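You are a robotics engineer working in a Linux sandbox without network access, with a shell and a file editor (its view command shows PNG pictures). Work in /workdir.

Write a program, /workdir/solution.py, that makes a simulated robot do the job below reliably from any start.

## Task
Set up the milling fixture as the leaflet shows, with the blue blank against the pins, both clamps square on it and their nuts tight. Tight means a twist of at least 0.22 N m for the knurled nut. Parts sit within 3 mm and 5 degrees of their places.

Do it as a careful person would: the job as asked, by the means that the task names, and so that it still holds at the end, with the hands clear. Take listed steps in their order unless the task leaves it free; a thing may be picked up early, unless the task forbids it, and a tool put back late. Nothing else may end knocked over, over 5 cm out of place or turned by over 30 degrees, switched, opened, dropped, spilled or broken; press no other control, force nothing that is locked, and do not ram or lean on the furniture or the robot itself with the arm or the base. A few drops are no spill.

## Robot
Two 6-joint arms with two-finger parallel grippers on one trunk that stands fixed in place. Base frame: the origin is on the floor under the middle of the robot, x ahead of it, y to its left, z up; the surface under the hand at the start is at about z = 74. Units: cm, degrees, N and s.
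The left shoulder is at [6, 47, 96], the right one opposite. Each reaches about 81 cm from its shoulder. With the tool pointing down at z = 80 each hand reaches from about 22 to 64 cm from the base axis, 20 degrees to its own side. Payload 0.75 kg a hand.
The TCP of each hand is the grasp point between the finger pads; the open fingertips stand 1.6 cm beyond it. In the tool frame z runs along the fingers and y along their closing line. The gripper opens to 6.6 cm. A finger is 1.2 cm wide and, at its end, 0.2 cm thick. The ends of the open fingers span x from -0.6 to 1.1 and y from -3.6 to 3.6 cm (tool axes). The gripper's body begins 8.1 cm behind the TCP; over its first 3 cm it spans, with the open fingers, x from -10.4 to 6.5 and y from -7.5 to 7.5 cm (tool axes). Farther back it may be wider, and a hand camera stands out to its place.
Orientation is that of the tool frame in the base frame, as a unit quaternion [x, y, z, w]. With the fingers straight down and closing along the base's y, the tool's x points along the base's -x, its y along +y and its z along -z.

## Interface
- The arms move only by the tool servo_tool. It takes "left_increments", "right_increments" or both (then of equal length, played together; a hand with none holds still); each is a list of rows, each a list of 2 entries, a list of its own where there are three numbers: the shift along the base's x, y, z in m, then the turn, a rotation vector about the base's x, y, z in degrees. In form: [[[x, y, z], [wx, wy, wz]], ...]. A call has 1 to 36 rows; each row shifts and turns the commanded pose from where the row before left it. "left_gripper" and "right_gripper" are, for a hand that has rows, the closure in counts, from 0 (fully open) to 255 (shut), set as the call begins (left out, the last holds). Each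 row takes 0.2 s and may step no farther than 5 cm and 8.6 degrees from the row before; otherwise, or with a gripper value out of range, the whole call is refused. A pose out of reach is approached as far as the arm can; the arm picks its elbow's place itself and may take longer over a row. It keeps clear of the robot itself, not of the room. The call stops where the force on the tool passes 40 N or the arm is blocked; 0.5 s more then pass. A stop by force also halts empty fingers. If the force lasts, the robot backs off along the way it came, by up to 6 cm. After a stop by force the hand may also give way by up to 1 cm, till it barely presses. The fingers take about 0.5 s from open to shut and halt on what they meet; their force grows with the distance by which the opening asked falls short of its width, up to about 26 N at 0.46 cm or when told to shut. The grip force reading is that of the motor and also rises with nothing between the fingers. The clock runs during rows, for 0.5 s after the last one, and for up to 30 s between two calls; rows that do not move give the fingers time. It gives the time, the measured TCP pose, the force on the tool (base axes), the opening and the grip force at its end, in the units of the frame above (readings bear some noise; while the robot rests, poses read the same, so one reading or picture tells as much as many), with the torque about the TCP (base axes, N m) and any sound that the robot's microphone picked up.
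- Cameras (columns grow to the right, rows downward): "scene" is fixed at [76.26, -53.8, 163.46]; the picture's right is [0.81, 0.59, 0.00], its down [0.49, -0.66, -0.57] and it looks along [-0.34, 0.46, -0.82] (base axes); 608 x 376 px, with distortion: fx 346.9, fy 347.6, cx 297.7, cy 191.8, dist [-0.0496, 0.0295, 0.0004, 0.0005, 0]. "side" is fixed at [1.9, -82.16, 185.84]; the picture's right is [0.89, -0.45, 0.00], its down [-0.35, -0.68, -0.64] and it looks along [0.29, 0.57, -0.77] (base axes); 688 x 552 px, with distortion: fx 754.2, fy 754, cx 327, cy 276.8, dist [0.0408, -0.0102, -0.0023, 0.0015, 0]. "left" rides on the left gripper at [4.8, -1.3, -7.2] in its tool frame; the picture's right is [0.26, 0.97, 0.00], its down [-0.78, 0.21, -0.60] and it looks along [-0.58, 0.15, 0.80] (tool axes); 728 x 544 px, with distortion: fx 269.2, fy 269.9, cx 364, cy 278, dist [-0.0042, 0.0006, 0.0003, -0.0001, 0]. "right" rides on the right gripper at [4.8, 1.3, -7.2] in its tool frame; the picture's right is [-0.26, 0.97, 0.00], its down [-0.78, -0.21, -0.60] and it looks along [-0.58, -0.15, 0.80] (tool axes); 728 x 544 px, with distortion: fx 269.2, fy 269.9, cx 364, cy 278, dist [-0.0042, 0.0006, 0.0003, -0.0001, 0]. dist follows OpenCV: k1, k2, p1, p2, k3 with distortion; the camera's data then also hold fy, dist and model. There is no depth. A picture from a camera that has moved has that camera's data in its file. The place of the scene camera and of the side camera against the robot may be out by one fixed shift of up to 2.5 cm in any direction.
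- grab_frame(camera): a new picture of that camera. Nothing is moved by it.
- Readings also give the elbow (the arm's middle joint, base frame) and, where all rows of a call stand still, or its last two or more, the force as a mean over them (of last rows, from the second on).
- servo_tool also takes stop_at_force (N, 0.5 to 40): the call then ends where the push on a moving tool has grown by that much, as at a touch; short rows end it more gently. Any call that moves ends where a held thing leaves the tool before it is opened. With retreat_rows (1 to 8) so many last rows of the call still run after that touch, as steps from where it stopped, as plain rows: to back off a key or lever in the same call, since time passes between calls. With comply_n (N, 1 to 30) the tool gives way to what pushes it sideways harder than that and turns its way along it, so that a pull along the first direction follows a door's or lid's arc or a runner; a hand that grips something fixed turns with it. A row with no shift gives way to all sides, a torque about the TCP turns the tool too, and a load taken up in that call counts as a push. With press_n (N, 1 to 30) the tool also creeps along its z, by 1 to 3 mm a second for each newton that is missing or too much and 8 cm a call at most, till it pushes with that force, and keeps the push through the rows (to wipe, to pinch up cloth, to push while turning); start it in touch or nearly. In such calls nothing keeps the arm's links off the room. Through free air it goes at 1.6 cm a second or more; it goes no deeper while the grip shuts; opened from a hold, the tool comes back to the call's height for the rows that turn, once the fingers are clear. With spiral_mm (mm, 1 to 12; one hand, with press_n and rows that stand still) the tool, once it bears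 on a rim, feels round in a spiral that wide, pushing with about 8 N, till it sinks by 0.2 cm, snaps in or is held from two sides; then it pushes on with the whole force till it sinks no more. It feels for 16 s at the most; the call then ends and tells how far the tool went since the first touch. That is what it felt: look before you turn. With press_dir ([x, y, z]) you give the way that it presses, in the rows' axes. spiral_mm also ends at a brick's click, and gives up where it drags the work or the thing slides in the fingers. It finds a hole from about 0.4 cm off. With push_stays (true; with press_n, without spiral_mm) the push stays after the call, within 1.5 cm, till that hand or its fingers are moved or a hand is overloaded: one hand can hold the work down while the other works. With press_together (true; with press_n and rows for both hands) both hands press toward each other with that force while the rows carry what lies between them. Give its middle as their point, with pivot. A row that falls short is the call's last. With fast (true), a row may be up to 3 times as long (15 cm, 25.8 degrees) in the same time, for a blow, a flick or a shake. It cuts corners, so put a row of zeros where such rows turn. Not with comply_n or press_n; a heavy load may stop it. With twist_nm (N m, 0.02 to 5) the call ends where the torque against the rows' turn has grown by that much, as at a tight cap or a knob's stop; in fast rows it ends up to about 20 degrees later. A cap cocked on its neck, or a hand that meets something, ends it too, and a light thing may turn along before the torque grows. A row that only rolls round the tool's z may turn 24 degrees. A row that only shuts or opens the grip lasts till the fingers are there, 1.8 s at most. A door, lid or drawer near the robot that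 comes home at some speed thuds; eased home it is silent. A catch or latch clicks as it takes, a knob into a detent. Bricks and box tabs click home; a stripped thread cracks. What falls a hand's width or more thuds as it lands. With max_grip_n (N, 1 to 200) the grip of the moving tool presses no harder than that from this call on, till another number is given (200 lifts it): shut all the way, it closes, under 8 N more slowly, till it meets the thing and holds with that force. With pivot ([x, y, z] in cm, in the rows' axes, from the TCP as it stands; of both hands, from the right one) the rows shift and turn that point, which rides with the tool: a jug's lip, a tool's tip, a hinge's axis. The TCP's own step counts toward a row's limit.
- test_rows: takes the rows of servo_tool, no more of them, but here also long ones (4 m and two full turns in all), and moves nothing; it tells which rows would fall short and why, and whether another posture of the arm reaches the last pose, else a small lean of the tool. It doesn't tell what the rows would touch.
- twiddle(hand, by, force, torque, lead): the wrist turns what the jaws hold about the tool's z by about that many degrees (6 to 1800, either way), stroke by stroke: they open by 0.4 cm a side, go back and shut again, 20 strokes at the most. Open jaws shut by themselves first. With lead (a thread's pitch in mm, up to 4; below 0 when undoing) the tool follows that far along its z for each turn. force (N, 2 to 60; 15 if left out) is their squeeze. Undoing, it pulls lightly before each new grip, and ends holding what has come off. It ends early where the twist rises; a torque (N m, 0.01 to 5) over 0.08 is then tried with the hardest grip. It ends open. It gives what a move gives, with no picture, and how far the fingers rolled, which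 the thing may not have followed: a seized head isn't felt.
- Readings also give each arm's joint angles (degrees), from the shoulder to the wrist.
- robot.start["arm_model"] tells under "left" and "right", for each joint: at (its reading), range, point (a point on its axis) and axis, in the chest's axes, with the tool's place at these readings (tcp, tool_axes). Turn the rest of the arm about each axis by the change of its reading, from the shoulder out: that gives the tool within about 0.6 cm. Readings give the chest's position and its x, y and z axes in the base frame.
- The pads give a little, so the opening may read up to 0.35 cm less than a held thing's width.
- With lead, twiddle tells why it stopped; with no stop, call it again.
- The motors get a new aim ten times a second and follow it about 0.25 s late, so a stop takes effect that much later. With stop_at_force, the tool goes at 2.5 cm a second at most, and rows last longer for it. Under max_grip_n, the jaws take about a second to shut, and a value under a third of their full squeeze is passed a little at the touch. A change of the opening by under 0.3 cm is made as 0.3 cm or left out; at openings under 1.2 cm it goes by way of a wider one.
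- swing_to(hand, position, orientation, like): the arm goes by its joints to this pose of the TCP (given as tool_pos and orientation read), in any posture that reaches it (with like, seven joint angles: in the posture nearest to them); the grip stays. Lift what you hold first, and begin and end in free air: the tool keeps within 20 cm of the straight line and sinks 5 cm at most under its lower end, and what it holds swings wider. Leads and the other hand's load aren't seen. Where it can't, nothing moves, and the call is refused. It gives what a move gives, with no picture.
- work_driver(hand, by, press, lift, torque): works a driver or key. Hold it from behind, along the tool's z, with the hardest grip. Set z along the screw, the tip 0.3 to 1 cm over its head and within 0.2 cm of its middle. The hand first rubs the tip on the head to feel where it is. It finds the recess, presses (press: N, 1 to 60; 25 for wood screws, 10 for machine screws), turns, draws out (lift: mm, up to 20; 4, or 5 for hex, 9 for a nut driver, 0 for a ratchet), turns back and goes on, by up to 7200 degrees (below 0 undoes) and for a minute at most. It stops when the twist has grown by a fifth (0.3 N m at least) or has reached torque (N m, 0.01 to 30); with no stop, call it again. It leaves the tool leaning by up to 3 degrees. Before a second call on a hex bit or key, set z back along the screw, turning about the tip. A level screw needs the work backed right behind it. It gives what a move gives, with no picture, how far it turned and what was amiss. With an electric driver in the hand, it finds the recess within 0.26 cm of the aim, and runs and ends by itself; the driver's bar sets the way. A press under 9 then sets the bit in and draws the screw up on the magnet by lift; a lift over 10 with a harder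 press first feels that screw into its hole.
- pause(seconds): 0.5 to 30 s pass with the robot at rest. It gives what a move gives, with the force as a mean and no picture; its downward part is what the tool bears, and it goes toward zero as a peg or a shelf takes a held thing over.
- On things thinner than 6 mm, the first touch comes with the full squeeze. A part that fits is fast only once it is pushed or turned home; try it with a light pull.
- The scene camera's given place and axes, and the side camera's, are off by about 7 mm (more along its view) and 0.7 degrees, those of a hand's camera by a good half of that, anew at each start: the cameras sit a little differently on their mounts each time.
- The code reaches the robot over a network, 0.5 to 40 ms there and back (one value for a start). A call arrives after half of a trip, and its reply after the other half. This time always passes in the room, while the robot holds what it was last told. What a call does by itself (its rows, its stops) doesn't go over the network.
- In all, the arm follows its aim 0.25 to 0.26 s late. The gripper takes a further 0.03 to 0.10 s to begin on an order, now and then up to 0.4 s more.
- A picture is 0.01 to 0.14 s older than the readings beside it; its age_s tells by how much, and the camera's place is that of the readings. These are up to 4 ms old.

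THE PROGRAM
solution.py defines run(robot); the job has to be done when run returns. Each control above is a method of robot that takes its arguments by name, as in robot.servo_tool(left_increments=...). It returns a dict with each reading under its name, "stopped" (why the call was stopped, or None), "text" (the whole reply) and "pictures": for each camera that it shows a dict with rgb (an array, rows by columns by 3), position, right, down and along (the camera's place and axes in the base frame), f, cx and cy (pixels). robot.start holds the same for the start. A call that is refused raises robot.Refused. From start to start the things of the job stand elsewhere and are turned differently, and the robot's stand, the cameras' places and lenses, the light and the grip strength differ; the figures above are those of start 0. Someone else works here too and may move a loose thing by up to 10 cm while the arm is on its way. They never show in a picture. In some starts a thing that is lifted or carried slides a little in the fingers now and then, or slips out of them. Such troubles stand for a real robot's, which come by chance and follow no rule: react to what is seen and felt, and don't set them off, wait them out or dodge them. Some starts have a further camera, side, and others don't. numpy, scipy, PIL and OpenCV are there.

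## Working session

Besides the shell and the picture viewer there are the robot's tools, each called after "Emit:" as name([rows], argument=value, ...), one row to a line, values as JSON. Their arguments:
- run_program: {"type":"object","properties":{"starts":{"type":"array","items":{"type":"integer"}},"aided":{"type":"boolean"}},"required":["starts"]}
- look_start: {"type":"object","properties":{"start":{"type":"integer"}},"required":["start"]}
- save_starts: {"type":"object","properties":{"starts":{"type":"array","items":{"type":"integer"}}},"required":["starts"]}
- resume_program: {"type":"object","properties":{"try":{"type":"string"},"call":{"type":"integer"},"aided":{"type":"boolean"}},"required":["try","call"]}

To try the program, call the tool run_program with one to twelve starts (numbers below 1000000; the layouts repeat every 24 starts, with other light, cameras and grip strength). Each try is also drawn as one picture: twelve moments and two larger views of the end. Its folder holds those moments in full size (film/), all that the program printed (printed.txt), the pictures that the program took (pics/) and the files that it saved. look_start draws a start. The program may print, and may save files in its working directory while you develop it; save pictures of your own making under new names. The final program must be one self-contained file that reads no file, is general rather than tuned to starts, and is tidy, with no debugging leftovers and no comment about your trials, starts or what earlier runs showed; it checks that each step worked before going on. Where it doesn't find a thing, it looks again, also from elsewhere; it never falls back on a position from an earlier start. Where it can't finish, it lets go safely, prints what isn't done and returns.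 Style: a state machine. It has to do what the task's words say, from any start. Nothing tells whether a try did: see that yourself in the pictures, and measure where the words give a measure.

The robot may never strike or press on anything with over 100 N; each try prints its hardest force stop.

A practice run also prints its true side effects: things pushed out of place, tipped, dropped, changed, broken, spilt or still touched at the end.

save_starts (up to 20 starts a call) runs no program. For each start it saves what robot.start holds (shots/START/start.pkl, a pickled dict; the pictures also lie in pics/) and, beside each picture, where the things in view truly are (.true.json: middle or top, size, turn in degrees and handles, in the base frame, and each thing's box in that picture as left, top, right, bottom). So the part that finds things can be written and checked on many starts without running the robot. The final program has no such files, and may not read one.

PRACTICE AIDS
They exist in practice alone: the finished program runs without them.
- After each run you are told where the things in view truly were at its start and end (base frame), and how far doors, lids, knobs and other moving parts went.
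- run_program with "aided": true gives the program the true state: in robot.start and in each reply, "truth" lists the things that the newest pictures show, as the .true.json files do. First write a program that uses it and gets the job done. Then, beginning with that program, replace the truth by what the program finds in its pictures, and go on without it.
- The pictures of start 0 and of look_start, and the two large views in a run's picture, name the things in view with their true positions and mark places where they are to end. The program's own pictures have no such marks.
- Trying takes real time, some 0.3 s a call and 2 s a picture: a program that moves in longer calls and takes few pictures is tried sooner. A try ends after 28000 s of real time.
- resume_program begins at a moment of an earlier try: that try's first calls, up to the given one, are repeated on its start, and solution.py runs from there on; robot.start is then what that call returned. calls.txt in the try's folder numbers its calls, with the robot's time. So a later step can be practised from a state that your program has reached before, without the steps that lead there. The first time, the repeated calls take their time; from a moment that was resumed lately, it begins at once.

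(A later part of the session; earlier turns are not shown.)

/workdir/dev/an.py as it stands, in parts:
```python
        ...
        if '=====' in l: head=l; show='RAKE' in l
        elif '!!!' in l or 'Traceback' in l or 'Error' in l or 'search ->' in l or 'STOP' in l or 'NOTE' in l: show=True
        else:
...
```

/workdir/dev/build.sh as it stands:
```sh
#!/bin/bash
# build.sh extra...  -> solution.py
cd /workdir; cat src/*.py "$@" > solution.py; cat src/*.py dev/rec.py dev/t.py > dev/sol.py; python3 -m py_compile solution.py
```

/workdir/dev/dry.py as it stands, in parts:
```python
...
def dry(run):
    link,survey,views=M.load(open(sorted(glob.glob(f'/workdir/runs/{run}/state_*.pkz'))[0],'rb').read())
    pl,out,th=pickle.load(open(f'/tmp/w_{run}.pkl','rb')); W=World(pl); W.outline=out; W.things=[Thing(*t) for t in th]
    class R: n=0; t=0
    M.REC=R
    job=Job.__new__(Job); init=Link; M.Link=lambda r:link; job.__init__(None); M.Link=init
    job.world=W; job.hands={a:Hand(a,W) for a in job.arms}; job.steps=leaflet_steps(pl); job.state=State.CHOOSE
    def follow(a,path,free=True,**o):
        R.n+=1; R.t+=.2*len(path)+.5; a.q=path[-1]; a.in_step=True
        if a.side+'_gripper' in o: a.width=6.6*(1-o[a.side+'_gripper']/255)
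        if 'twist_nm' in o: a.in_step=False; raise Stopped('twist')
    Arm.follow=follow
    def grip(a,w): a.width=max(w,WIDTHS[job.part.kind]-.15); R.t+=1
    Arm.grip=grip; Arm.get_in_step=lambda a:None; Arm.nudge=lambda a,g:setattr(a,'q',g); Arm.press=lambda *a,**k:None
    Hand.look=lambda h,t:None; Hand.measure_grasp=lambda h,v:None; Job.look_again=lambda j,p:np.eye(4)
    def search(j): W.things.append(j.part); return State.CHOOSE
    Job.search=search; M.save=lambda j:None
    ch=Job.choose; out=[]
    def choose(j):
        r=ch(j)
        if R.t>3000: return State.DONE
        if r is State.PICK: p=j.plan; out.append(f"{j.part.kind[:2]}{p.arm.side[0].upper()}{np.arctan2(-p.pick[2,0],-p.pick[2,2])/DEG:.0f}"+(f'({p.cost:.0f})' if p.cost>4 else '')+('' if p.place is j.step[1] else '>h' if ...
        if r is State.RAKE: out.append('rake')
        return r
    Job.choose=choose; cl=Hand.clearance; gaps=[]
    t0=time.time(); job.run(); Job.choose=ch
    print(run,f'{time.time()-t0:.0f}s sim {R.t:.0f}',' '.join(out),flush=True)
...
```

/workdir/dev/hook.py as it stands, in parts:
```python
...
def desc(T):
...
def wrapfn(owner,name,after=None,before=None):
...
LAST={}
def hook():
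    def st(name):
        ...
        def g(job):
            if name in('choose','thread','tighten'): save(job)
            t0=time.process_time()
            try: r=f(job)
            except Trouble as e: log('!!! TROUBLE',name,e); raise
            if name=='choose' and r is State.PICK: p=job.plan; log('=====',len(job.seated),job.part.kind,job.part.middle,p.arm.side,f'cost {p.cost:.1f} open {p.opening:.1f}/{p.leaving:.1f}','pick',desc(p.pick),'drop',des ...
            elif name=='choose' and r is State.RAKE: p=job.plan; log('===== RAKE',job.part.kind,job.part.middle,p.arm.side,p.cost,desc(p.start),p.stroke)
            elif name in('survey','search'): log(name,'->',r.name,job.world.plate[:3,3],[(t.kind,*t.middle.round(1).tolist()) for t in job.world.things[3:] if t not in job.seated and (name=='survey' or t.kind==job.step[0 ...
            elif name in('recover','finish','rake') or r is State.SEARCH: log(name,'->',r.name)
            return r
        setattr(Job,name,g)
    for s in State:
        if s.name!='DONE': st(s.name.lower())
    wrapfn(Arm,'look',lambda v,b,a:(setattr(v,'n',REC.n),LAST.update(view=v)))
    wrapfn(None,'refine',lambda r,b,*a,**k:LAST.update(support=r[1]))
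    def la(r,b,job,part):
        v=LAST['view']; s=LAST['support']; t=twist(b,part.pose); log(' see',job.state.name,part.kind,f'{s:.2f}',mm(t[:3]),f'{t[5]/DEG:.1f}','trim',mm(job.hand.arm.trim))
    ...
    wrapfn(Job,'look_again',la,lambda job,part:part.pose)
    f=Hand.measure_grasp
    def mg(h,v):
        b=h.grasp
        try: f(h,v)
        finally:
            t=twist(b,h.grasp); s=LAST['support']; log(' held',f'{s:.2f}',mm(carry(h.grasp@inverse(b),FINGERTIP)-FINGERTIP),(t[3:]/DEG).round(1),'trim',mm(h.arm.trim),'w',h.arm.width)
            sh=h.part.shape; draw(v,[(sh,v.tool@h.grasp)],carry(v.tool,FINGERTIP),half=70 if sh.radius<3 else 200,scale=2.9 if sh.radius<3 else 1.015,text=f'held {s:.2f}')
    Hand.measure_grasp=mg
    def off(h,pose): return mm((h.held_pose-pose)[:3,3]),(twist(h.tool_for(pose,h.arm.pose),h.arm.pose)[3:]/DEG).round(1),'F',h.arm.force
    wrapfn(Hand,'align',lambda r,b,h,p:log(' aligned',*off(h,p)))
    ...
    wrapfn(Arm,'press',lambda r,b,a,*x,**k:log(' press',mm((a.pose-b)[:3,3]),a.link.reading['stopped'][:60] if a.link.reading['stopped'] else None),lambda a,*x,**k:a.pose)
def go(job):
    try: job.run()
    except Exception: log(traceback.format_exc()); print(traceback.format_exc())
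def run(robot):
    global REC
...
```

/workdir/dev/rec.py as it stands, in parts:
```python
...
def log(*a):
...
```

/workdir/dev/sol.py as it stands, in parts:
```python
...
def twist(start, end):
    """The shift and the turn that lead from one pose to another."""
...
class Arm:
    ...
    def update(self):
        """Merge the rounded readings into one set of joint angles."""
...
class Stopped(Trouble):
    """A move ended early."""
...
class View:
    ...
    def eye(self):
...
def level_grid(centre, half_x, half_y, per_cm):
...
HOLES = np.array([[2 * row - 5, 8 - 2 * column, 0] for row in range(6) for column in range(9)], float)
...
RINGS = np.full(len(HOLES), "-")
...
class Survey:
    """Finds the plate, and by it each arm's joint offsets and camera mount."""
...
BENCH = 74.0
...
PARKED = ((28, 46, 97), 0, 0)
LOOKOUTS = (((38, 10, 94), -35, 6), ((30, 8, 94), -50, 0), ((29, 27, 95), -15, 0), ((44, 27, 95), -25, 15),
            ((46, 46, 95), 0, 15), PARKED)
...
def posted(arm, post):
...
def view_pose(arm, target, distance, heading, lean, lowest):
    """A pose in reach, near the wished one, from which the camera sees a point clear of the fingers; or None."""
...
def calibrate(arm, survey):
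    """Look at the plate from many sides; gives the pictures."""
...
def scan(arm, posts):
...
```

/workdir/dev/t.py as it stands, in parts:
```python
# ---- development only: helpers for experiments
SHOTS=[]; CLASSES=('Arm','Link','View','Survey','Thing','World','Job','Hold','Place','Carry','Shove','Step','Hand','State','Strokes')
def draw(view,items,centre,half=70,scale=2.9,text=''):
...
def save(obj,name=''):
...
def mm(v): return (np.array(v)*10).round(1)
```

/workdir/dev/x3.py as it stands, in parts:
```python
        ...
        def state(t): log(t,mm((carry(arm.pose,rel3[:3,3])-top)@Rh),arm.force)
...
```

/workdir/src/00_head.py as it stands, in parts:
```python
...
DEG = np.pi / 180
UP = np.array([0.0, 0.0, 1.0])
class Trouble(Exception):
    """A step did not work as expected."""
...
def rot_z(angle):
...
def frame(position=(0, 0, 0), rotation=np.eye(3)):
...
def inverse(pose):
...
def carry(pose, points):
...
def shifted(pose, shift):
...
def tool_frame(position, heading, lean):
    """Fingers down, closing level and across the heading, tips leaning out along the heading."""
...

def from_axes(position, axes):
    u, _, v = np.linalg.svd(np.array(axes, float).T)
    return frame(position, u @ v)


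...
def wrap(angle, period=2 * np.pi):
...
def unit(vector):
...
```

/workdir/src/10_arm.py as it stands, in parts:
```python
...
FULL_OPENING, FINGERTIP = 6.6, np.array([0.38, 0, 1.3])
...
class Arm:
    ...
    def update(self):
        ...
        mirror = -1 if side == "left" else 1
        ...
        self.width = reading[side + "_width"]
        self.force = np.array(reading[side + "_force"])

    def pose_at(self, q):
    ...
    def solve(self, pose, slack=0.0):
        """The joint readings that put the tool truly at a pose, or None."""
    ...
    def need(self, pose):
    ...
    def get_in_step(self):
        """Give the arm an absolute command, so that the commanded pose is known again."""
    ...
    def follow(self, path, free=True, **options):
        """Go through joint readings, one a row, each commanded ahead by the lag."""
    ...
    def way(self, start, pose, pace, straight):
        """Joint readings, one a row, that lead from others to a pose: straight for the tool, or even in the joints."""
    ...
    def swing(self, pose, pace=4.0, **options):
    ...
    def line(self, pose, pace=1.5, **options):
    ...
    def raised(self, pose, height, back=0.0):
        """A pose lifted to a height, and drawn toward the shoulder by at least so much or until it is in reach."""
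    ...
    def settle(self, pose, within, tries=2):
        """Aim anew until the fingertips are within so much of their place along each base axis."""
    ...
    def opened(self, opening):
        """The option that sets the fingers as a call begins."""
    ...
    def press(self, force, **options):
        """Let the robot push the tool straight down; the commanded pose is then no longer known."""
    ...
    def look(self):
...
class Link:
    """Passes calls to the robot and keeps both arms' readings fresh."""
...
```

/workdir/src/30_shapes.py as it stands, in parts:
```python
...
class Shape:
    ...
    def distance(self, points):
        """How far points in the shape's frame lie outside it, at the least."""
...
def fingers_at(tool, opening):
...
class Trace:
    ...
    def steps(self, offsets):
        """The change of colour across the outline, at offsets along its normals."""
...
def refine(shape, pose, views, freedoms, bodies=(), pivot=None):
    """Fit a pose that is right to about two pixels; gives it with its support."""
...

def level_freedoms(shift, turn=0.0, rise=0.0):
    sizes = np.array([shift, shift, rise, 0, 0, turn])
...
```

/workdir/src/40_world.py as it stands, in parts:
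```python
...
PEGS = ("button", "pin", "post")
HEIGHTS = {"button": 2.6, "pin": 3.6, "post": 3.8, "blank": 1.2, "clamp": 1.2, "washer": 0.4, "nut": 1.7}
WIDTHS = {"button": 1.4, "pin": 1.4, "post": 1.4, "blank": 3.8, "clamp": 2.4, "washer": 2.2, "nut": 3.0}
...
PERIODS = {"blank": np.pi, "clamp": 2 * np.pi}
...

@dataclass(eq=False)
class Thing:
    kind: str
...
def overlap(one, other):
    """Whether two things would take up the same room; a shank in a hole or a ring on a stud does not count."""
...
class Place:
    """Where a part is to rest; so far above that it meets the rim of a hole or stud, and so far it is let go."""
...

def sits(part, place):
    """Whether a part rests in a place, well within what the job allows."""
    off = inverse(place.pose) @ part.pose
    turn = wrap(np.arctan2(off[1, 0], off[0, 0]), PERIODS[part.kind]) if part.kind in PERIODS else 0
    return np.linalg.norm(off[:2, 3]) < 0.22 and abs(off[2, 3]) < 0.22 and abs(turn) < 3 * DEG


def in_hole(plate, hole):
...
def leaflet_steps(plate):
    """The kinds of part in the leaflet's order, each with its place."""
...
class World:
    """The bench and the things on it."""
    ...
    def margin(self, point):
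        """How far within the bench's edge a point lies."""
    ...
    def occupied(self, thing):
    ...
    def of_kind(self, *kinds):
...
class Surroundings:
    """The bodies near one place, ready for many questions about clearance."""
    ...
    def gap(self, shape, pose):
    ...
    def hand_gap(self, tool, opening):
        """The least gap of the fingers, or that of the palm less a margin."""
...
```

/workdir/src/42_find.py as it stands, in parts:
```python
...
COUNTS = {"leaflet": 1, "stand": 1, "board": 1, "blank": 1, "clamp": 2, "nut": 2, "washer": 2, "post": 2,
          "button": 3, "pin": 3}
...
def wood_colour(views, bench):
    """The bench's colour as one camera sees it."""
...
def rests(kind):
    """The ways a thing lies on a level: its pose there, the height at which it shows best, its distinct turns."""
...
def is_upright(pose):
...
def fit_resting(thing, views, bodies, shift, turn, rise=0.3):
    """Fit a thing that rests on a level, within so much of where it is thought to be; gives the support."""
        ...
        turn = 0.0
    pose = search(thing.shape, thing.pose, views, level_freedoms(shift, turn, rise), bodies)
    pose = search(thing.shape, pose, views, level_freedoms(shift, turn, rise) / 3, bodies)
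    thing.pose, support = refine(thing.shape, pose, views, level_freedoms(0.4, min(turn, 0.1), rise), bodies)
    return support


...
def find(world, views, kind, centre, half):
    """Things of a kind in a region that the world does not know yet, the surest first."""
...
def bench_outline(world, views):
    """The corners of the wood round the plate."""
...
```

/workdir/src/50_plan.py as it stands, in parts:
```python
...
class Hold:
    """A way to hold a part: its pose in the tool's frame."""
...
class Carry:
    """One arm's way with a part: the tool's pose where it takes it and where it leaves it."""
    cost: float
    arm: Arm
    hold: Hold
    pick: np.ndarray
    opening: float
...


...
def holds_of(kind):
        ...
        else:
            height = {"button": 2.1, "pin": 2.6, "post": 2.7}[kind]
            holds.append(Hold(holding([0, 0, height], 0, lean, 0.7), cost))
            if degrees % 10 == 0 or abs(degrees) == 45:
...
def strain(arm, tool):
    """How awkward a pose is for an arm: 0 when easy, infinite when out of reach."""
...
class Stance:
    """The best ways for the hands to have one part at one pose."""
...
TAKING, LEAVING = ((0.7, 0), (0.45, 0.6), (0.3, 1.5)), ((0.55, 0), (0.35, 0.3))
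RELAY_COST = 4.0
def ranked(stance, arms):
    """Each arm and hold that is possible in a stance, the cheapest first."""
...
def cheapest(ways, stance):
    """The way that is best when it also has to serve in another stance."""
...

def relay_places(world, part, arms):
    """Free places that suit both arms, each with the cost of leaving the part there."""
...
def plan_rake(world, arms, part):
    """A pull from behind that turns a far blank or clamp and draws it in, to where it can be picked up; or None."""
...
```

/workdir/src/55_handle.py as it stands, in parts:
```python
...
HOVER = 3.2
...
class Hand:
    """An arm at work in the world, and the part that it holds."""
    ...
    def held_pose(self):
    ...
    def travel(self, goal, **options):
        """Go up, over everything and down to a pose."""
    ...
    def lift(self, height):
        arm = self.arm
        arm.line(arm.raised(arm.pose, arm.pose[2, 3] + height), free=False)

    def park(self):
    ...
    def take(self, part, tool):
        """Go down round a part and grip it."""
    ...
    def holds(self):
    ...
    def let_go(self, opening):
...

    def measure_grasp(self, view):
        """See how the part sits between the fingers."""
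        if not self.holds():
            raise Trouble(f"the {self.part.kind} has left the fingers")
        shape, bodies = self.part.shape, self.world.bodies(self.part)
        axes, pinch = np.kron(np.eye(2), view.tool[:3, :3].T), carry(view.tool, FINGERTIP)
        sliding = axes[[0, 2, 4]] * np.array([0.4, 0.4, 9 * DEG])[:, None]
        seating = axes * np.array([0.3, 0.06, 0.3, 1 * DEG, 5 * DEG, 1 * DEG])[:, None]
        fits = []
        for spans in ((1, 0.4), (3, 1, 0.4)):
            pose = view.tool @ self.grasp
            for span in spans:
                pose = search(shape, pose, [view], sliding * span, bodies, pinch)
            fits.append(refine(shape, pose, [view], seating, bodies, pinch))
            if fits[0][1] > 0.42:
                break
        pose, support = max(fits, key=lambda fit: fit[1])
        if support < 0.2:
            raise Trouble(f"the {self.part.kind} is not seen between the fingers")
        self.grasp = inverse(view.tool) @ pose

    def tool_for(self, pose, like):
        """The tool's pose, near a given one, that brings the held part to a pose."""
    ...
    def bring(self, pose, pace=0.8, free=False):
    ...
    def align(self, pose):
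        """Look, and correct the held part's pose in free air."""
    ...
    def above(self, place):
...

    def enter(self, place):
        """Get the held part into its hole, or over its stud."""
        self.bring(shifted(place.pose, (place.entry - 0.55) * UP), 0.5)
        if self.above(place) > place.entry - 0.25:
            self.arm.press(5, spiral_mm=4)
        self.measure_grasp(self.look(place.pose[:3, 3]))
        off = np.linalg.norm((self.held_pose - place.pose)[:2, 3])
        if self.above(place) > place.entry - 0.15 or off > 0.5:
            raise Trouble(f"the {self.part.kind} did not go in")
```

```bash
cd /workdir && cp -r src /tmp/src_v1 && python3 - <<'E'
import re
def sub(path,old,new):
    s=open(path).read(); assert s.count(old)==1,(path,old,s.count(old)); open(path,'w').write(s.replace(old,new))

sub('src/00_head.py','''def from_axes(position, axes):''','''def heading_of(tool):
    return np.arctan2(-tool[0, 1], tool[1, 1])


def from_axes(position, axes):''')

sub('src/10_arm.py','''        self.force = np.array(reading[side + "_force"])
''','''        self.torque = reading[side + "_ft_torque"][2]
''')

sub('src/30_shapes.py','''def level_freedoms(shift, turn=0.0, rise=0.0):''','''def fit_shape(shape, pose, views, coarse, fine, bodies, pivot=None):
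    """Search within coarse freedoms and refine within fine ones; a long shape is also tried along its length."""
    def fit_from(start):
        for span in (1, 0.35):
            start = search(shape, start, views, coarse * span, bodies, pivot)
        return refine(shape, start, views, fine, bodies, pivot)

    best, sizes = fit_from(pose), np.ptp(shape.corners, axis=0)
    if sizes.max() > 3 * np.median(sizes):
        along = np.r_[3.5 * best[0][:3, sizes.argmax()], 0, 0, 0]
        other = fit_from(search(shape, best[0], views, along[None], bodies))
        best = other if other[1] > best[1] + 0.03 else best
    return best


def level_freedoms(shift, turn=0.0, rise=0.0):''')

sub('src/42_find.py','''    pose = search(thing.shape, thing.pose, views, level_freedoms(shift, turn, rise), bodies)
    pose = search(thing.shape, pose, views, level_freedoms(shift, turn, rise) / 3, bodies)
    thing.pose, support = refine(thing.shape, pose, views, level_freedoms(0.4, min(turn, 0.1), rise), bodies)
    return support
''','''    coarse, fine = level_freedoms(shift, turn, rise), level_freedoms(0.4, min(turn, 0.1), rise)
    thing.pose, support = fit_shape(thing.shape, thing.pose, views, coarse, fine, bodies)
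    return support


def fit_placed(part, place, views, bodies):
    """Fit a part where it was put; one in a hole or on a stud can only ride up. Gives the support."""
    if not place.release:
        part.pose = place.pose
        return fit_resting(part, views, bodies, 0.7, 0.8 / part.shape.radius, 0)
    coarse, fine = level_freedoms(0, 0, 0.6), level_freedoms(0.03, 0, 0.2)
    part.pose, support = fit_shape(part.shape, shifted(place.pose, 0.4 * UP), views, coarse, fine, bodies)
    return support
''')

# planner
sub('src/50_plan.py','''            height = {"button": 2.1, "pin": 2.6, "post": 2.7}[kind]
''','''            height = {"button": 2.2, "pin": 2.5, "post": 2.5}[kind]
''')
s=open('src/50_plan.py').read()
a=s.index('def relay_places'); b=s.index('@dataclass\nclass Shove')
s=s[:a]+'''def central_spots(world, arms):
    """Spots on the bench, those that suit both arms first."""
    spots = [spot for spot in level_grid([42, 0, world.bench], 18, 31, 0.4).reshape(-1, 3) if world.margin(spot) > 4]
    return sorted(spots, key=lambda spot: max(np.linalg.norm(spot - arm.shoulder) for arm in arms))


def relay_places(world, part, arms):
    """Free places that suit both arms, each with the cost of leaving the part there."""
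    places = []
    if part.kind in PEGS:
        places = [(0, in_hole(world.plate, hole)) for hole in np.flatnonzero((RINGS == "-") & (HOLES[:, 0] < -2))]
        places = [(cost, place) for cost, place in places if not world.occupied(Thing(part.kind, place.pose))
                  and np.linalg.norm(place.pose[:3, 3] - part.pose[:3, 3]) > 1]
        if is_upright(part.pose):
            return places
    rest = rests(part.kind)[-1][0]
    turns = np.arange(0, {"blank": 180, "washer": 1, "nut": 1}.get(part.kind, 360), 22.5) * DEG
    used = []
    for spot in central_spots(world, arms):
        if len(used) < 10 and all(np.linalg.norm(spot - other) > 3 for other in used):
            around = Surroundings(world.bodies(part), spot, 12)
            poses = [frame(spot, rot_z(turn)) @ rest for turn in turns]
            poses = [pose for pose in poses if around.gap(part.shape, pose) > 1.5
                     and min(map(world.margin, carry(pose, part.shape.corners))) > 1.5]
            places += [(2 * (part.kind in PEGS), Place(pose)) for pose in poses]
            used += [spot] if poses else []
    return places


def plan_carry(world, arms, part, goal, held=None, direct=True):
    """The next carry on the best way to the goal: straight there, or to a place where the part is taken anew.

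    For a part that is in a hand already, held gives the arm and the hold.
    """
    start = Stance(world, part, part.pose, TAKING)
    end = Stance(world, part, shifted(goal.pose, goal.release * UP), LEAVING)
    firsts = [(0, *held)] if held else ranked(start, arms)
    best, arm, hold = cheapest(firsts if direct else [], end)
    choice = (arm, hold, goal, end)
    if firsts and best > RELAY_COST + firsts[0][0]:
        lasts = ranked(end, arms)[:12]
        for extra, place in relay_places(world, part, arms):
            middle = Stance(world, part, place.pose, TAKING)
            cost, arm, hold = cheapest(firsts[:20], middle)
            cost += RELAY_COST + extra
            if cost < best:
                onward = cheapest(lasts, middle)[0]
                cost += onward if onward < np.inf else 30 if place.entry else 60
            if cost < best:
                best, choice = cost, (arm, hold, place, middle)
    if best == np.inf:
        return None
    arm, hold, place, stance = choice
    return Carry(best, arm, *start.best(arm, hold)[1:], place, *stance.best(arm, hold)[1:])


'''+s[b:]
s=s.replace('''    arm: Arm
    hold: Hold
    pick''','''    arm: Arm
    pick''')
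open('src/50_plan.py','w').write(s)

s=open('src/55_handle.py').read()
a=s.index('    def measure_grasp'); b=s.index('    def tool_for')
s=s[:a]+'''    def measure_grasp(self, view):
        """See how the part sits between the fingers."""
        if not self.holds():
            raise Trouble(f"the {self.part.kind} has left the fingers")
        shape, bodies = self.part.shape, self.world.bodies(self.part)
        axes, pinch = np.kron(np.eye(2), view.tool[:3, :3].T), carry(view.tool, FINGERTIP)
        sliding = axes[[0, 2, 4]] * np.array([0.4, 0.4, 9 * DEG])[:, None]
        seating = axes * np.array([0.3, 0.06, 0.3, 1 * DEG, 5 * DEG, 1 * DEG])[:, None]
        pose, support = fit_shape(shape, view.tool @ self.grasp, [view], sliding, seating, bodies, pinch)
        if support < 0.4:
            start = search(shape, view.tool @ self.grasp, [view], 3 * sliding, bodies, pinch)
            far, far_support = fit_shape(shape, start, [view], sliding, seating, bodies, pinch)
            if far_support > support + 0.12 and shape.distance(carry(inverse(far), pinch)) < 0.3:
                pose, support = far, far_support
        if support < 0.2:
            raise Trouble(f"the {self.part.kind} is not seen between the fingers")
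        self.grasp = inverse(view.tool) @ pose

'''+s[b:]
a=s.index('    def enter')
s=s[:a]+'''    def enter(self, place):
        """Get the held part into its hole or over its stud: by aim, and failing that by feel."""
        kind, over = self.part.kind, shifted(place.pose, (place.entry + 0.8) * UP)
        for attempt in range(4):
            self.align(over)
            self.bring(shifted(place.pose, (place.entry - 0.55) * UP), 0.5)
            if kind != "nut" and not self.has_entered(place, 0.25) and (attempt > 1 or kind == "washer"):
                self.arm.press(5, spiral_mm=4)
            if kind == "nut" or self.has_entered(place, 0.25):
                self.measure_grasp(self.look(place.pose[:3, 3]))
                off = np.linalg.norm((self.held_pose - place.pose)[:2, 3])
                if off < 0.13 if kind == "nut" else off < 0.5 and self.has_entered(place, 0.15):
                    return
            self.arm.line(shifted(self.arm.pose, (place.entry + 0.8 - self.above(place)) * UP), free=False)
        raise Trouble(f"the {kind} did not go in")

    def has_entered(self, place, depth):
        return self.above(place) < place.entry - depth

    def set_down(self, spots):
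        """Lower the held part onto the first free spot that the arm reaches, and let it go."""
        arm, part = self.arm, self.part
        for spot, lean in itertools.product(spots, (0, 25 * DEG)):
            tool = tool_frame(spot, arm.bearing(spot), lean)
            lowest = min(carry(pose, shape.corners)[:, 2].min()
                         for shape, pose in [(part.shape, tool @ self.grasp), *fingers_at(tool, arm.width)])
            tool = shifted(tool, (spot[2] - lowest) * UP)
            around = Surroundings(self.world.bodies(part), spot)
            if strain(arm, tool) < 2 and min(around.hand_gap(tool, arm.width + 1),
                                             around.gap(part.shape, tool @ self.grasp)) > 1:
                self.travel(shifted(tool, HOVER * UP))
                arm.line(tool, 0.8, free=False)
                break
        part.pose = self.held_pose
        self.let_go(arm.width + 1)
        self.lift(HOVER)
'''
s=s.replace('''        arm.line(arm.raised(arm.pose, arm.pose[2, 3] + height), free=False)''','''        arm.line(arm.raised(arm.pose, min(arm.pose[2, 3] + height, self.world.bench + 17)), free=False)''')
open('src/55_handle.py','w').write(s)
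E
cat > src/57_screw.py <<'E'

# ---------------------------------------------------------------- screwing

STROKE_STEP, NUT_OPENING = 7.5 * DEG, 4.2
TIGHT = 0.26


class Wrench:
    """One arm's hold on a nut, and the longest range of headings through which it turns clockwise about the stud."""

    def __init__(self, world, arm, nut, place, hold):
        self.arm, self.hold = arm, hold
        self.seat, self.height = place.pose[:3, 3], place.entry
        around = Surroundings(world.bodies(nut), self.seat)
        runs, last = [[]], None
        for heading in arm.bearing(self.seat) - np.arange(-20, 21) * STROKE_STEP:
            q = arm.solve(self.tool(heading), -2 * DEG)
            fine = q is not None and around.hand_gap(self.tool(heading, self.height), NUT_OPENING) > 0.3
            if not fine or (last is not None and np.abs(q - last).max() > 22 * DEG):
                runs.append([])
            if fine:
                runs[-1].append(heading)
            last = q
        self.headings = np.array(max(runs, key=len))

    def tool(self, heading, sink=0.0):
        return frame(self.seat + (self.height - sink) * UP, rot_z(heading)) @ inverse(self.hold)

    @property
    def heading(self):
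        bearing = self.arm.bearing(self.seat)
        return bearing + wrap(heading_of(self.arm.pose) - bearing)

    def middle(self, count):
        """So many headings from the middle of the range."""
        return self.headings[max(0, (len(self.headings) - count) // 2):][:count]

    def turn(self, heading, sink=0.0, **options):
        """Turn about the stud to a heading; tells whether the turn went through."""
        count = int(abs(heading - self.heading) / STROKE_STEP) + 1
        path = [self.arm.need(self.tool(step, sink)) for step in np.linspace(self.heading, heading, count + 1)[1:]]
        try:
            self.arm.follow(path, free=False, **options)
        except Stopped:
            return False
        return True

    def go_back(self, heading):
        self.arm.grip(NUT_OPENING)
        if not self.turn(heading):
            raise Trouble("the open fingers met something by the nut")

    def grip(self, heading):
        self.arm.settle(self.tool(heading), [0.12, 0.12, 0.2])
        self.arm.grip(0)
        if abs(self.arm.width - WIDTHS["nut"]) > 0.4:
            raise Trouble("the fingers missed the nut")

    def short_stroke(self, heading):
        """The torques that the wrist reads over a stroke too short for the nut to work out of the fingers."""
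        torques = []
        for step in (8, 16, 24):
            if self.turn(heading - step * DEG):
                torques.append(self.arm.torque)
        return torques or [0.0]

    def pull_up(self):
        """Work the nut tight, till the pads slip on its knurl; gives the highest twist beyond the wrist's friction."""
        starts = self.middle(8)[:4]
        self.go_back(starts[0])
        idle, most = np.mean(self.short_stroke(starts[0])), 0.0
        for count in range(10):
            start = starts[count % len(starts)]
            self.go_back(start)
            self.grip(start)
            most = max(most, max(self.short_stroke(start)) - idle)
            if (count >= 1 and most < 0.12) or (count >= 4 and most > TIGHT):
                break
        return most
E
cat > src/60_job.py <<'E'

# ---------------------------------------------------------------- the job

class State(enum.Enum):
    SURVEY = enum.auto()
    CHOOSE = enum.auto()
    SEARCH = enum.auto()
    RAKE = enum.auto()
    PICK = enum.auto()
    PLACE = enum.auto()
    THREAD = enum.auto()
    TIGHTEN = enum.auto()
    CHECK = enum.auto()
    INSPECT = enum.auto()
    RECOVER = enum.auto()
    FINISH = enum.auto()
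    DONE = enum.auto()


class Job:
    """The state machine; each state is a method that gives the next state."""

    PATIENCE = 26
    SEEN = 0.36

    def __init__(self, robot):
        self.link = Link(robot)
        self.arms = list(self.link.arms.values())
        self.world = self.hand = self.part = self.plan = self.lost_at = None
        self.hands, self.steps, self.seated, self.tight, self.phantoms = {}, [], [], [], []
        self.rounds, self.troubles = collections.Counter(), collections.Counter()
        self.state = State.SURVEY

    def run(self):
        while self.state is not State.DONE:
            if self.state in (State.CHOOSE, State.RECOVER):
                self.rounds[len(self.seated)] += 1
                if self.rounds[len(self.seated)] > self.PATIENCE:
                    self.state = State.FINISH
            try:
                self.state = getattr(self, self.state.name.lower())()
            except Trouble as trouble:
                print(f"{self.state.name.lower()}: {trouble}")
                self.troubles[self.part] += 1
                self.state = State.DONE if self.state is State.FINISH else State.RECOVER

    # ----- helpers

    @property
    def step(self):
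        return self.steps[len(self.seated)]

    def loose(self, *kinds):
        return [part for part in self.world.of_kind(*kinds) if part not in self.seated]

    def goal_of(self, part):
        return next(place for kind, place in self.steps[len(self.seated):] if kind == part.kind)

    def use(self, arm):
        """Make one hand the working one, with the other out of its way."""
        for other in self.hands.values():
            if other.arm is not arm:
                other.park()
        self.hand = self.hands[arm]
        return self.hand

    def doubts(self, thing):
        """How often a thing was looked for in vain at this place."""
        return sum(other.kind == thing.kind and overlap(thing, other) for other in self.phantoms)

    def take_stock(self, views, kinds):
        """Find anew the things of some kinds that are not yet in their places."""
        world = self.world
        world.things = [thing for thing in world.things if thing not in self.loose(*kinds)]
        for kind, count in COUNTS.items():
            missing = count - len(world.of_kind(kind))
            if missing and kind in kinds:
                found = find(world, views, kind, np.array([55, 0, world.bench]), (33, 59))
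                world.things += sorted(found, key=self.doubts)[:missing]

    def views_of(self, spot):
        """Pictures of a spot from three sides."""
        hand, views = self.use(min(self.arms, key=lambda arm: np.linalg.norm(arm.shoulder - spot))), []
        for swivel in (0, 35, -35):
            heading = hand.arm.bearing(spot) + swivel * DEG
            tool = view_pose(hand.arm, spot, 24, heading, 5 * DEG, self.world.bench + 14)
            if tool is not None:
                hand.travel(tool)
                views.append(hand.look(spot))
        return views

    def lose(self, part):
        self.lost_at = np.r_[part.middle[:2], self.world.bench]
        self.world.things.remove(part)
        return State.SEARCH

    def look_again(self, part):
        """Fit a resting part in a close picture; gives how it has moved, or None where it is not there."""
        before, view = part.pose, self.hand.look(part.middle)
        if fit_resting(part, [view], self.world.bodies(part), 0.9, min(0.25, 0.8 / part.shape.radius)) > 0.27:
            return part.pose @ inverse(before)
        self.phantoms.append(Thing(part.kind, before))
        return None

    # ----- states

    def survey(self):
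        """Calibrate both arms on the plate and look over the bench."""
        survey, views = Survey(self.arms, BENCH), []
        for arm in self.arms:
            arm.swing(posted(arm, PARKED))
        for arm in self.arms:
            views += calibrate(arm, survey) + scan(arm, LOOKOUTS[1:])
        self.world = World(survey.plate)
        for arm in self.arms:
            arm.wood = wood_colour([arm.place(view) for view in views if view.arm is arm], self.world.bench)
        self.world.outline = bench_outline(self.world, views)
        self.hands = {arm: Hand(arm, self.world) for arm in self.arms}
        self.steps = leaflet_steps(survey.plate)
        self.take_stock(views, COUNTS)
        return State.CHOOSE

    def choose(self):
        """Pick the part for the leaflet's next step, or one that is in its way, and plan how to move it."""
        if len(self.seated) == len(self.steps):
            return State.INSPECT
        kind, place = self.step
        room = [Thing(kind, shifted(place.pose, rise * UP)) for rise in (0, place.entry)]
        parts = [part for part in self.loose(*HEIGHTS) if any(overlap(part, taken) for taken in room)]
        if parts and kind == parts[0].kind == "nut" and on_axis(parts[0], place):
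            self.part = parts[0]
            return State.TIGHTEN
        parts = parts or self.loose(kind)
        if not parts:
            return State.SEARCH
        parts.sort(key=lambda part: np.linalg.norm(part.middle - place.pose[:3, 3])
                   + 60 * (part.kind in PEGS and not is_upright(part.pose)) + 50 * (self.troubles[part] // 2))
        for self.part in parts:
            self.plan = plan_carry(self.world, self.arms, self.part, self.goal_of(self.part), direct=self.part.kind == kind)
            if self.part.kind in PERIODS and (self.plan is None or self.plan.cost > 14):
                self.plan = plan_rake(self.world, self.arms, self.part) or self.plan
            if self.plan:
                return State.PICK if isinstance(self.plan, Carry) else State.RAKE
        print(f"choose: no hand can get at the {self.part.kind}")
        self.phantoms.append(Thing(self.part.kind, self.part.pose))
        return self.lose(self.part)

    def search(self):
        """Look for a missing part: first near where it was lost, then all over the bench."""
        kind, spot, self.lost_at = self.step[0], self.lost_at, None
        views = [] if spot is None else self.views_of(spot)
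        found = [thing for thing in find(self.world, views, kind, spot, (15, 15)) if self.doubts(thing) < 2] if views else []
        if found:
            self.world.things.append(min(found, key=self.doubts))
            return State.CHOOSE
        for arm in self.arms:
            self.use(arm).travel(posted(arm, LOOKOUTS[0]))
            views += [arm.look(), *scan(arm, LOOKOUTS[1:])]
        self.take_stock(views, ("stand", "board", kind))
        if not self.loose(kind):
            self.take_stock(views, COUNTS)
        if not self.loose(kind):
            self.rounds[len(self.seated)] += 5
            raise Trouble(f"no {kind} is to be seen")
        return State.CHOOSE

    def rake(self):
        """Draw a far part in with the shut fingers."""
        plan, part = self.plan, self.part
        hand = self.use(plan.arm)
        hand.travel(shifted(plan.start, HOVER * UP), **plan.arm.opened(0))
        change = self.look_again(part)
        if change is None:
            return self.lose(part)
        start = shifted(plan.start, carry(change, plan.start[:3, 3]) - plan.start[:3, 3])
        plan.arm.line(start, 1.0)
        plan.arm.settle(start, 0.2)
        plan.arm.line(shifted(start, plan.stroke), 0.7, free=False)
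        plan.arm.line(shifted(plan.arm.pose, -0.5 * unit(plan.stroke)), free=False)
        hand.lift(HOVER)
        part.pose = change @ plan.result
        return self.lose(part)

    def pick(self):
        """Go over the part, see that it is still there, and take it."""
        plan, part = self.plan, self.part
        hand, before = self.use(plan.arm), part.middle
        hand.travel(shifted(plan.pick, HOVER * UP), **plan.arm.opened(plan.opening))
        change = self.look_again(part)
        if change is None:
            return self.lose(part)
        tool = change @ plan.pick
        if np.linalg.norm(part.middle - before) > 0.8 or plan.arm.solve(tool, 3 * DEG) is None:
            return State.CHOOSE
        hand.take(part, tool)
        hand.lift(HOVER)
        return State.PLACE

    def place(self):
        """Bring the held part to its place, and let it go there."""
        hand, place, kind = self.hand, self.plan.place, self.part.kind
        final = place is self.step[1]
        aside = place.pose[:3, :3] @ [0.4, -0.4, 0] if final and kind == "blank" else np.zeros(3)
        over = shifted(place.pose, aside + (place.entry + (1.3 if place.entry else 2.3)) * UP)
        hand.travel(hand.tool_for(over, self.plan.drop))
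        if place.entry:
            hand.enter(place)
        else:
            hand.align(shifted(over, -0.5 * UP))
        if kind == "nut" and final:
            return State.THREAD
        if not place.release:
            hand.lay(shifted(place.pose, aside), final)
            if aside.any():
                hand.bring(shifted(place.pose, -0.8 * aside - 0.1 * UP), 0.4)
                hand.arm.get_in_step()
        elif hand.above(place) > place.release + 0.35:
            hand.bring(shifted(place.pose, place.release * UP))
        self.part.pose = place.pose if place.release else hand.held_pose
        hand.let_go(self.plan.leaving)
        hand.lift(HOVER)
        return State.CHECK

    def thread(self):
        """Start the held nut on its thread."""
        hand, place, nut = self.hand, self.step[1], self.part
        arm, nut.pose = hand.arm, hand.held_pose
        hold = inverse(arm.pose) @ frame(nut.pose[:3, 3], rot_z(heading_of(arm.pose)))
        wrench = Wrench(self.world, arm, nut, place, hold)
        wrench.height = hand.above(place)
        try:
            wrench.turn(max(wrench.heading - 60 * DEG, wrench.headings.min(initial=wrench.heading - 10 * DEG)), 0.15)
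        finally:
            hand.let_go(NUT_OPENING)
        hand.lift(HOVER)
        return State.CHECK

    def tighten(self):
        """Run the nut down its stud, stroke by stroke, and pull it up tight."""
        nut, place = self.part, self.step[1]
        ways = [(Wrench(self.world, arm, nut, place, hold.pose), hold.cost) for arm in self.arms for hold in holds_of("nut")]
        wrench = max(ways, key=lambda way: min(len(way[0].headings), 30) - 6 * way[1])[0]
        if len(wrench.headings) < 5:
            raise Trouble("no hand can turn the nut")
        arm, hand, turned = wrench.arm, self.use(wrench.arm), 0.0
        wrench.height = nut.pose[2, 3] - place.pose[2, 3]
        hand.travel(shifted(wrench.tool(wrench.headings[0]), HOVER * UP), **arm.opened(NUT_OPENING))
        arm.line(wrench.tool(wrench.headings[0]), 1.0)
        try:
            while nut not in self.tight and turned < (3 if wrench.height > 0.7 else 10) * 2 * np.pi:
                low = wrench.height < 0.22
                first, last = wrench.middle(13 if low else 99)[[0, -1]]
                wrench.go_back(first)
                if fit_placed(nut, place, [hand.look(wrench.seat)], self.world.bodies(nut)) > self.SEEN:
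                    wrench.height = nut.pose[2, 3] - place.pose[2, 3]
                wrench.grip(first)
                free = wrench.turn(last, 0.1, twist_nm=0.15 if low else 0.25) and arm.torque < 0.27
                turned += first - last
                if not free and wrench.pull_up() > TIGHT:
                    self.tight.append(nut)
        finally:
            nut.pose = shifted(place.pose, wrench.height * UP)
            hand.let_go(NUT_OPENING)
        hand.lift(HOVER)
        if nut not in self.tight and wrench.height > 0.7:
            print("tighten: the nut has not caught its thread")
            self.plan = plan_carry(self.world, self.arms, nut, place)
            return State.PICK if self.plan else State.CHOOSE
        self.plan = Carry(0, arm, None, None, place, None, None)
        return State.CHECK

    def check(self):
        """See whether the part rests where it was put, if need be from more sides."""
        part, place = self.part, self.plan.place
        final, spot, bodies = place is self.step[1], place.pose[:3, 3], self.world.bodies(self.part)
        if not final and not place.entry:
            return self.lose(part) if self.look_again(part) is None else State.CHOOSE
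        riding = part.kind == "nut" and part not in self.tight
        seen = fit_placed(part, place, [self.hand.look(spot)], bodies) > self.SEEN
        if not seen or not (riding or sits(part, place)):
            seen = fit_placed(part, place, self.views_of(spot), bodies) > self.SEEN
        if not seen:
            print(f"check: the {part.kind} is not where it was put")
            return self.lose(part)
        if not riding:
            if not sits(part, place):
                self.tight = [nut for nut in self.tight if nut is not part]
                raise Trouble(f"the {part.kind} does not sit in its place")
            part.pose = place.pose if place.release else part.pose
            self.seated += [part] if final else []
        return State.CHOOSE

    def inspect(self):
        """See that the blank and the clamps have kept their places while the nuts were tightened."""
        views = self.views_of(self.world.plate[:3, 3] + 2 * UP)
        for part, (kind, place) in zip(self.seated, self.steps):
            if kind in PERIODS:
                if fit_placed(part, place, views, self.world.bodies(part)) < self.SEEN or not sits(part, place, 1.4):
                    print(f"not done: a {kind} has not kept its place")
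        return State.FINISH

    def recover(self):
        """After any trouble: get the hand clear, then go on with the part if it is still held, or look for it."""
        hand = self.hand
        if hand is None:
            return State.CHOOSE if self.steps else State.SURVEY
        part = hand.part
        hand.arm.get_in_step()
        if not hand.holds():
            if part:
                part.pose = hand.held_pose
                hand.let_go(max(hand.arm.width + 1, self.plan.leaving))
            hand.lift(HOVER)
            return self.lose(part) if part else State.CHOOSE
        hand.lift(HOVER)
        if self.troubles[part] % 4:
            hand.measure_grasp(hand.look(hand.held_pose[:3, 3]))
            part.pose = hand.held_pose
            direct = part.kind == self.step[0] and self.troubles[part] % 4 < 3
            plan = plan_carry(self.world, self.arms, part, self.goal_of(part), (hand.arm, Hold(hand.grasp, 0)), direct)
            if plan:
                self.plan = plan
                return State.PLACE
        hand.set_down(central_spots(self.world, self.arms))
        return self.lose(part)

    def finish(self):
        """Put down what is held, take the hands away and tell what is not done."""
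        if not self.steps:
            print("not done: the plate was not found, so no part is in its place")
        for kind, _ in self.steps[len(self.seated):]:
            print(f"not done: a {kind} is not in its place")
        for hand in self.hands.values():
            if hand.part:
                hand.set_down(central_spots(self.world, self.arms))
            hand.park()
        return State.DONE


def run(robot):
    Job(robot).run()
E
python3 - <<'E'
def sub(path,old,new):
    s=open(path).read(); assert s.count(old)==1,(path,old,s.count(old)); open(path,'w').write(s.replace(old,new))
sub('/workdir/src/40_world.py','''def sits(part, place):
    """Whether a part rests in a place, well within what the job allows."""
    off = inverse(place.pose) @ part.pose
    turn = wrap(np.arctan2(off[1, 0], off[0, 0]), PERIODS[part.kind]) if part.kind in PERIODS else 0
    return np.linalg.norm(off[:2, 3]) < 0.22 and abs(off[2, 3]) < 0.22 and abs(turn) < 3 * DEG
''','''def on_axis(part, place, slack=1.0):
    return np.linalg.norm((part.pose - place.pose)[:2, 3]) < 0.21 * slack


def sits(part, place, slack=1.0):
    """Whether a part rests in a place, well within what the job allows."""
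    off = inverse(place.pose) @ part.pose
    turn = wrap(np.arctan2(off[1, 0], off[0, 0]), PERIODS[part.kind]) if part.kind in PERIODS else 0
    return on_axis(part, place, slack) and abs(off[2, 3]) < 0.25 and abs(turn) < 3 * DEG * slack
''')
sub('/workdir/src/55_handle.py','''    def set_down(self, spots):''','''    def lay(self, pose, exactly):
        """Lower the held part until it bears on what is under it."""
        if exactly:
            self.bring(shifted(pose, 0.4 * UP))
            self.arm.settle(self.tool_for(shifted(pose, 0.4 * UP), self.arm.pose), [0.12, 0.12, 0.4])
        self.arm.load = 0.0
        self.bring(shifted(pose, -(0.1 if exactly else 0.3) * UP), 0.5)

    def set_down(self, spots):''')
E
grep -n "force" src/*.py | grep -v "def press\|press_n"; bash dev/build.sh
```

```text
(no output)
```

```bash
cd /workdir && python3 - <<'E'
def sub(path,old,new):
    s=open(path).read(); assert s.count(old)==1,(path,old,s.count(old)); open(path,'w').write(s.replace(old,new))
J='src/60_job.py'
sub(J,"self.world = self.hand = self.part = self.plan = self.lost_at = None","self.world = self.hand = self.part = self.plan = self.left_in = self.lost = None")
sub(J,'''        self.lost_at = np.r_[part.middle[:2], self.world.bench]
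''','''        self.lost = part
''')
sub(J,'''        kind, spot, self.lost_at = self.step[0], self.lost_at, None
        views = [] if spot is None else self.views_of(spot)
        found = [thing for thing in find(self.world, views, kind, spot, (15, 15)) if self.doubts(thing) < 2] if views else []
        if found:
            self.world.things.append(min(found, key=self.doubts))
            return State.CHOOSE
''','''        kind, views, lost, self.lost = self.step[0], [], self.lost, None
        if lost:
            kind, spot = lost.kind, np.r_[lost.middle[:2], self.world.bench]
            views = self.views_of(spot)
            found = find(self.world, views, kind, spot, (15, 15)) if views else []
            if found and self.doubts(min(found, key=self.doubts)) < 2:
                self.world.things.append(min(found, key=self.doubts))
                return State.CHOOSE
''')
sub(J,'''        self.phantoms.append(Thing(self.part.kind, self.part.pose))
''','''        self.rounds[len(self.seated)] += 4
        self.phantoms.append(Thing(self.part.kind, self.part.pose))
''')
sub(J,'''        hand, place, kind = self.hand, self.plan.place, self.part.kind
        final = place is self.step[1]
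''','''        hand, place, kind = self.hand, self.plan.place, self.part.kind
        self.left_in, final = place, place is self.step[1]
''')
sub(J,'''        self.plan = Carry(0, arm, None, None, place, None, None)
''','''        self.left_in = place
''')
sub(J,"part, place = self.part, self.plan.place","part, place = self.part, self.left_in")
sub(J,'''                turned += first - last
''','''                turned += first - last
                wrench.height = max(0.0, wrench.height - PITCH * (first - last) / (2 * np.pi))
''')
sub(J,"turned < (3 if wrench.height > 0.7 else 10) * 2 * np.pi","turned < (3 if wrench.height > 0.62 else 10) * 2 * np.pi")
sub(J,"if nut not in self.tight and wrench.height > 0.7:","if nut not in self.tight and wrench.height > 0.62:")
sub('src/57_screw.py',"STROKE_STEP, NUT_OPENING = 7.5 * DEG, 4.2\nTIGHT = 0.26","STROKE_STEP, NUT_OPENING, PITCH = 7.5 * DEG, 4.2, 0.125\nTIGHT = 0.26  # N m, with a margin over the 0.22 that the job asks for")
sub('src/55_handle.py','''            if kind != "nut" and not self.has_entered(place, 0.25) and (attempt > 1 or kind == "washer"):
                self.arm.press(5, spiral_mm=4)
            if kind == "nut" or self.has_entered(place, 0.25):
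                self.measure_grasp(self.look(place.pose[:3, 3]))
                off = np.linalg.norm((self.held_pose - place.pose)[:2, 3])
                if off < 0.13 if kind == "nut" else off < 0.5 and self.has_entered(place, 0.15):
                    return
''','''            if not self.has_entered(place, 0.25) and (attempt > 1 or kind == "washer"):
                self.arm.press(5, spiral_mm=4)
            if self.has_entered(place, 0.25):
                self.measure_grasp(self.look(place.pose[:3, 3]))
                off = np.linalg.norm((self.held_pose - place.pose)[:2, 3])
                if self.has_entered(place, 0.15) and off < (0.13 if kind == "nut" else 0.5):
                    return
''')
sub('src/55_handle.py','''        return self.above(place) < place.entry - depth
''','''        """Whether the held part is in by some depth; a nut is only to rest on its stud's end."""
        return self.part.kind == "nut" or self.above(place) < place.entry - depth
''')
H='dev/hook.py'
s=open(H).read()
s=s.replace("h.arm.force","np.array(h.arm.link.reading[h.arm.side+'_force'])").replace("if name in('choose','thread','tighten'): save(job)","if name in('choose','thread','tighten','recover','search'): save(job)")
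s=s.replace("elif name in('recover','finish','rake') or r is State.SEARCH","elif name in('recover','finish','rake','tighten','inspect') or r is State.SEARCH")
s=s.replace("    f=Hand.measure_grasp\n",'''    def fp(r,b,part,place,views,bodies):
        t=twist(place.pose,part.pose); log(' see',f'PLACED{len(views)}',part.kind,f'{r:.2f}',mm(t[:3]),f'{t[5]/DEG:.1f}')
        for v in views[:2]: draw(v,[(part.shape,part.pose)],part.middle,half=70 if part.shape.radius<3 else 200,scale=2.9 if part.shape.radius<3 else 1.015,text=f'placed {r:.2f}')
    wrapfn(None,'fit_placed',fp)
    wrapfn(None,'fit_shape',lambda r,b,*a,**k:LAST.update(support=r[1],fits=LAST.get('fits',[])[-3:]+[r[1]]))
    def tn(r,b,w,h,sink=0,**k):
        if k or sink: log(' turn',w.arm.side,f'{b/DEG:.0f}>{h/DEG:.0f} at {w.heading/DEG:.0f} height {w.height:.2f}',w.arm.torque,w.arm.width,mm(((w.arm.pose@w.hold)[:3,3]-w.seat)@w.arm.pose[:3,:3])[:2],'' if r else w.arm.link.reading['stopped'][:60])
    wrapfn(Wrench,'turn',tn,lambda w,*a,**k:w.heading)
    wrapfn(Wrench,'short_stroke',lambda r,b,w,h:log(' short',r,w.arm.width,w.arm.link.reading[w.arm.side+'_gripper_force']))
    wrapfn(Wrench,'pull_up',lambda r,b,w:log(' NOTE pulled up',float(r),desc(w.arm.pose),'arc',len(w.headings)*7.5))
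    wrapfn(Hand,'set_down',lambda r,b,h,s:log(' NOTE set down',desc(h.arm.pose)))
    f=Hand.measure_grasp
''')
s=s.replace("    wrapfn(None,'refine',lambda r,b,*a,**k:LAST.update(support=r[1]))\n","")
s=s.replace("        b=h.grasp\n","        b=h.grasp; LAST['fits']=[]\n").replace("s=LAST['support']; log(' held',f'{s:.2f}',","s=(LAST['fits'] or [0])[0]; log(' held',f'{s:.2f}',").replace("'w',h.arm.width)\n            sh","'w',h.arm.width,[round(float(x),2) for x in LAST['fits'][1:]] or '')\n            sh")
s=s.replace("def go(job):\n","def go(job):\n    global print\n    p0=print; print=lambda *a:(log('PRINT',*a),p0(*a))\n")
open(H,'w').write(s)
sub('dev/t.py',"'Strokes')","'Wrench')")
sub('dev/an.py',"or 'NOTE' in l","or 'NOTE' in l or ('PRINT' in l and 'not done' in l) or re.search('PRINT (check: the .* is not|choose|tighten: the nut has)',l)")
s=open('dev/dry.py').read()
s=s.replace("        if 'twist_nm' in o: a.in_step=False; raise Stopped('twist')\n","        if o.get('twist_nm',1)<.2: a.in_step=False; raise Stopped('twist')\n")
s=s.replace("Arm.nudge=lambda a,g:setattr(a,'q',g);","Wrench.pull_up=lambda w:out.append(f'[{w.arm.side[0]}{len(w.headings)*7.5:.0f}]') or 1;")
s=s.replace("    def search(j):","    def fp(p,pl,v,b):\n        if p.kind!='nut' or p in job.tight: p.pose=pl.pose\n        elif job.state is State.CHECK: p.pose=shifted(pl.pose,.8*UP)\n        else: return 0\n        return 1\n    M.fit_placed=fp\n    def search(j):")
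s=s.replace("    class R: n=0; t=0","    class R: n=0; t=0\n    for a in link.arms.values(): a.torque=0")
open('dev/dry.py','w').write(s)
E
bash dev/build.sh dev/rec.py dev/t.py; ls /tmp/w_* | wc -l; cd dev; (python3 dry.py 013_start{0,1,2,3,4,5} & python3 dry.py 013_start{6,7,8,9,10,11}; wait) 2>&1 | uniq -c | cut -c1-260
```

```text
12
      5 choose: no hand can get at the button
      1 not done: a button is not in its place
      3 not done: a pin is not in its place
      2 not done: a post is not in its place
      1 not done: a blank is not in its place
      2 not done: a clamp is not in its place
      2 not done: a washer is not in its place
      2 not done: a nut is not in its place
      1 013_start6 4s sim 70 buR10(5) buL30 buR10(10)>f
      1 013_start0 10s sim 564 buR25 buR0 buL45(5) piR18 piR35 piL45 poR18 poR0 blR25 clR10 clR0 waR0 waR0 nuR0 [r308] nuR0 [r308]
      5 choose: no hand can get at the blank
      1 not done: a blank is not in its place
      2 not done: a clamp is not in its place
      2 not done: a washer is not in its place
      2 not done: a nut is not in its place
      1 013_start7 8s sim 183 buL18 buL18 buL35 piL0 piL0 piL30 poL35 poL-50(7) blR40(6)>f
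      5 choose: no hand can get at the clamp
      2 not done: a clamp is not in its place
      2 not done: a washer is not in its place
      2 not done: a nut is not in its place
      1 013_start1 10s sim 245 buL25 buL30 buL45 piL18 piL25 piL40 poL40(6) poL25(9)>h poR-50 rake blR35(6) clR10(6)>f clR0(6)>f
      6 choose: no hand can get at the blank
      1 not done: a blank is not in its place
      2 not done: a clamp is not in its place
      2 not done: a washer is not in its place
      2 not done: a nut is not in its place
      1 013_start8 8s sim 146 buL18 buL0 buL0 piL0 piL0 piL0 poL0 poL10
      5 choose: no hand can get at the blank
      1 not done: a blank is not in its place
      2 not done: a clamp is not in its place
      2 not done: a washer is not in its place
      2 not done: a nut is not in its place
      1 013_start2 4s sim 189 buL0 buL0 buL0 piL0 piL0 piL0 poL10 poL10 rake blR45(7)>f rake
      6 choose: no hand can get at the pin
      1 not done: a pin is not in its place
      2 not done: a post is not in its place
      1 not done: a blank is not in its place
      2 not done: a clamp is not in its place
      2 not done: a washer is not in its place
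      2 not done: a nut is not in its place
      1 013_start3 2s sim 90 buL0 buL0 buL0 piL0 piL0
      5 choose: no hand can get at the pin
      1 not done: a pin is not in its place
      2 not done: a post is not in its place
      1 not done: a blank is not in its place
      2 not done: a clamp is not in its place
      2 not done: a washer is not in its place
      2 not done: a nut is not in its place
      1 013_start4 3s sim 110 buL18 buL18 buL30 piL0 piL10 piL0(67)>f
      1 013_start9 9s sim 570 buR18 buL35 buL45(5) piR10 piL25 piL45 poR10 poR18 blR0 clR0 clR0 waR0 waR0 nuR10 [r308] nuR0 [r308]
      5 choose: no hand can get at the blank
      1 not done: a blank is not in its place
      2 not done: a clamp is not in its place
      2 not done: a washer is not in its place
      2 not done: a nut is not in its place
      1 013_start5 6s sim 184 buL18 buL25 buL0 piL0 piL0 piL0 poL0 poL10 rake blR18(4)>f
      5 choose: no hand can get at the clamp
      2 not done: a clamp is not in its place
      2 not done: a washer is not in its place
      2 not done: a nut is not in its place
      1 013_start10 10s sim 247 buL25 buL35 buL40 piL10 piL18 piL35 poL45(5) poL18(9)>h poR-50(4) rake blR35(7) clR0(9)>f clR18(5)>f
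      5 choose: no hand can get at the clamp
      2 not done: a clamp is not in its place
      2 not done: a washer is not in its place
      2 not done: a nut is not in its place
      1 013_start11 9s sim 219 buL18 buL18 buL35 piL0 piL25 piL40 poL35 poL-50(7) blR25 clR25(5)>f clR0(5)>f
```

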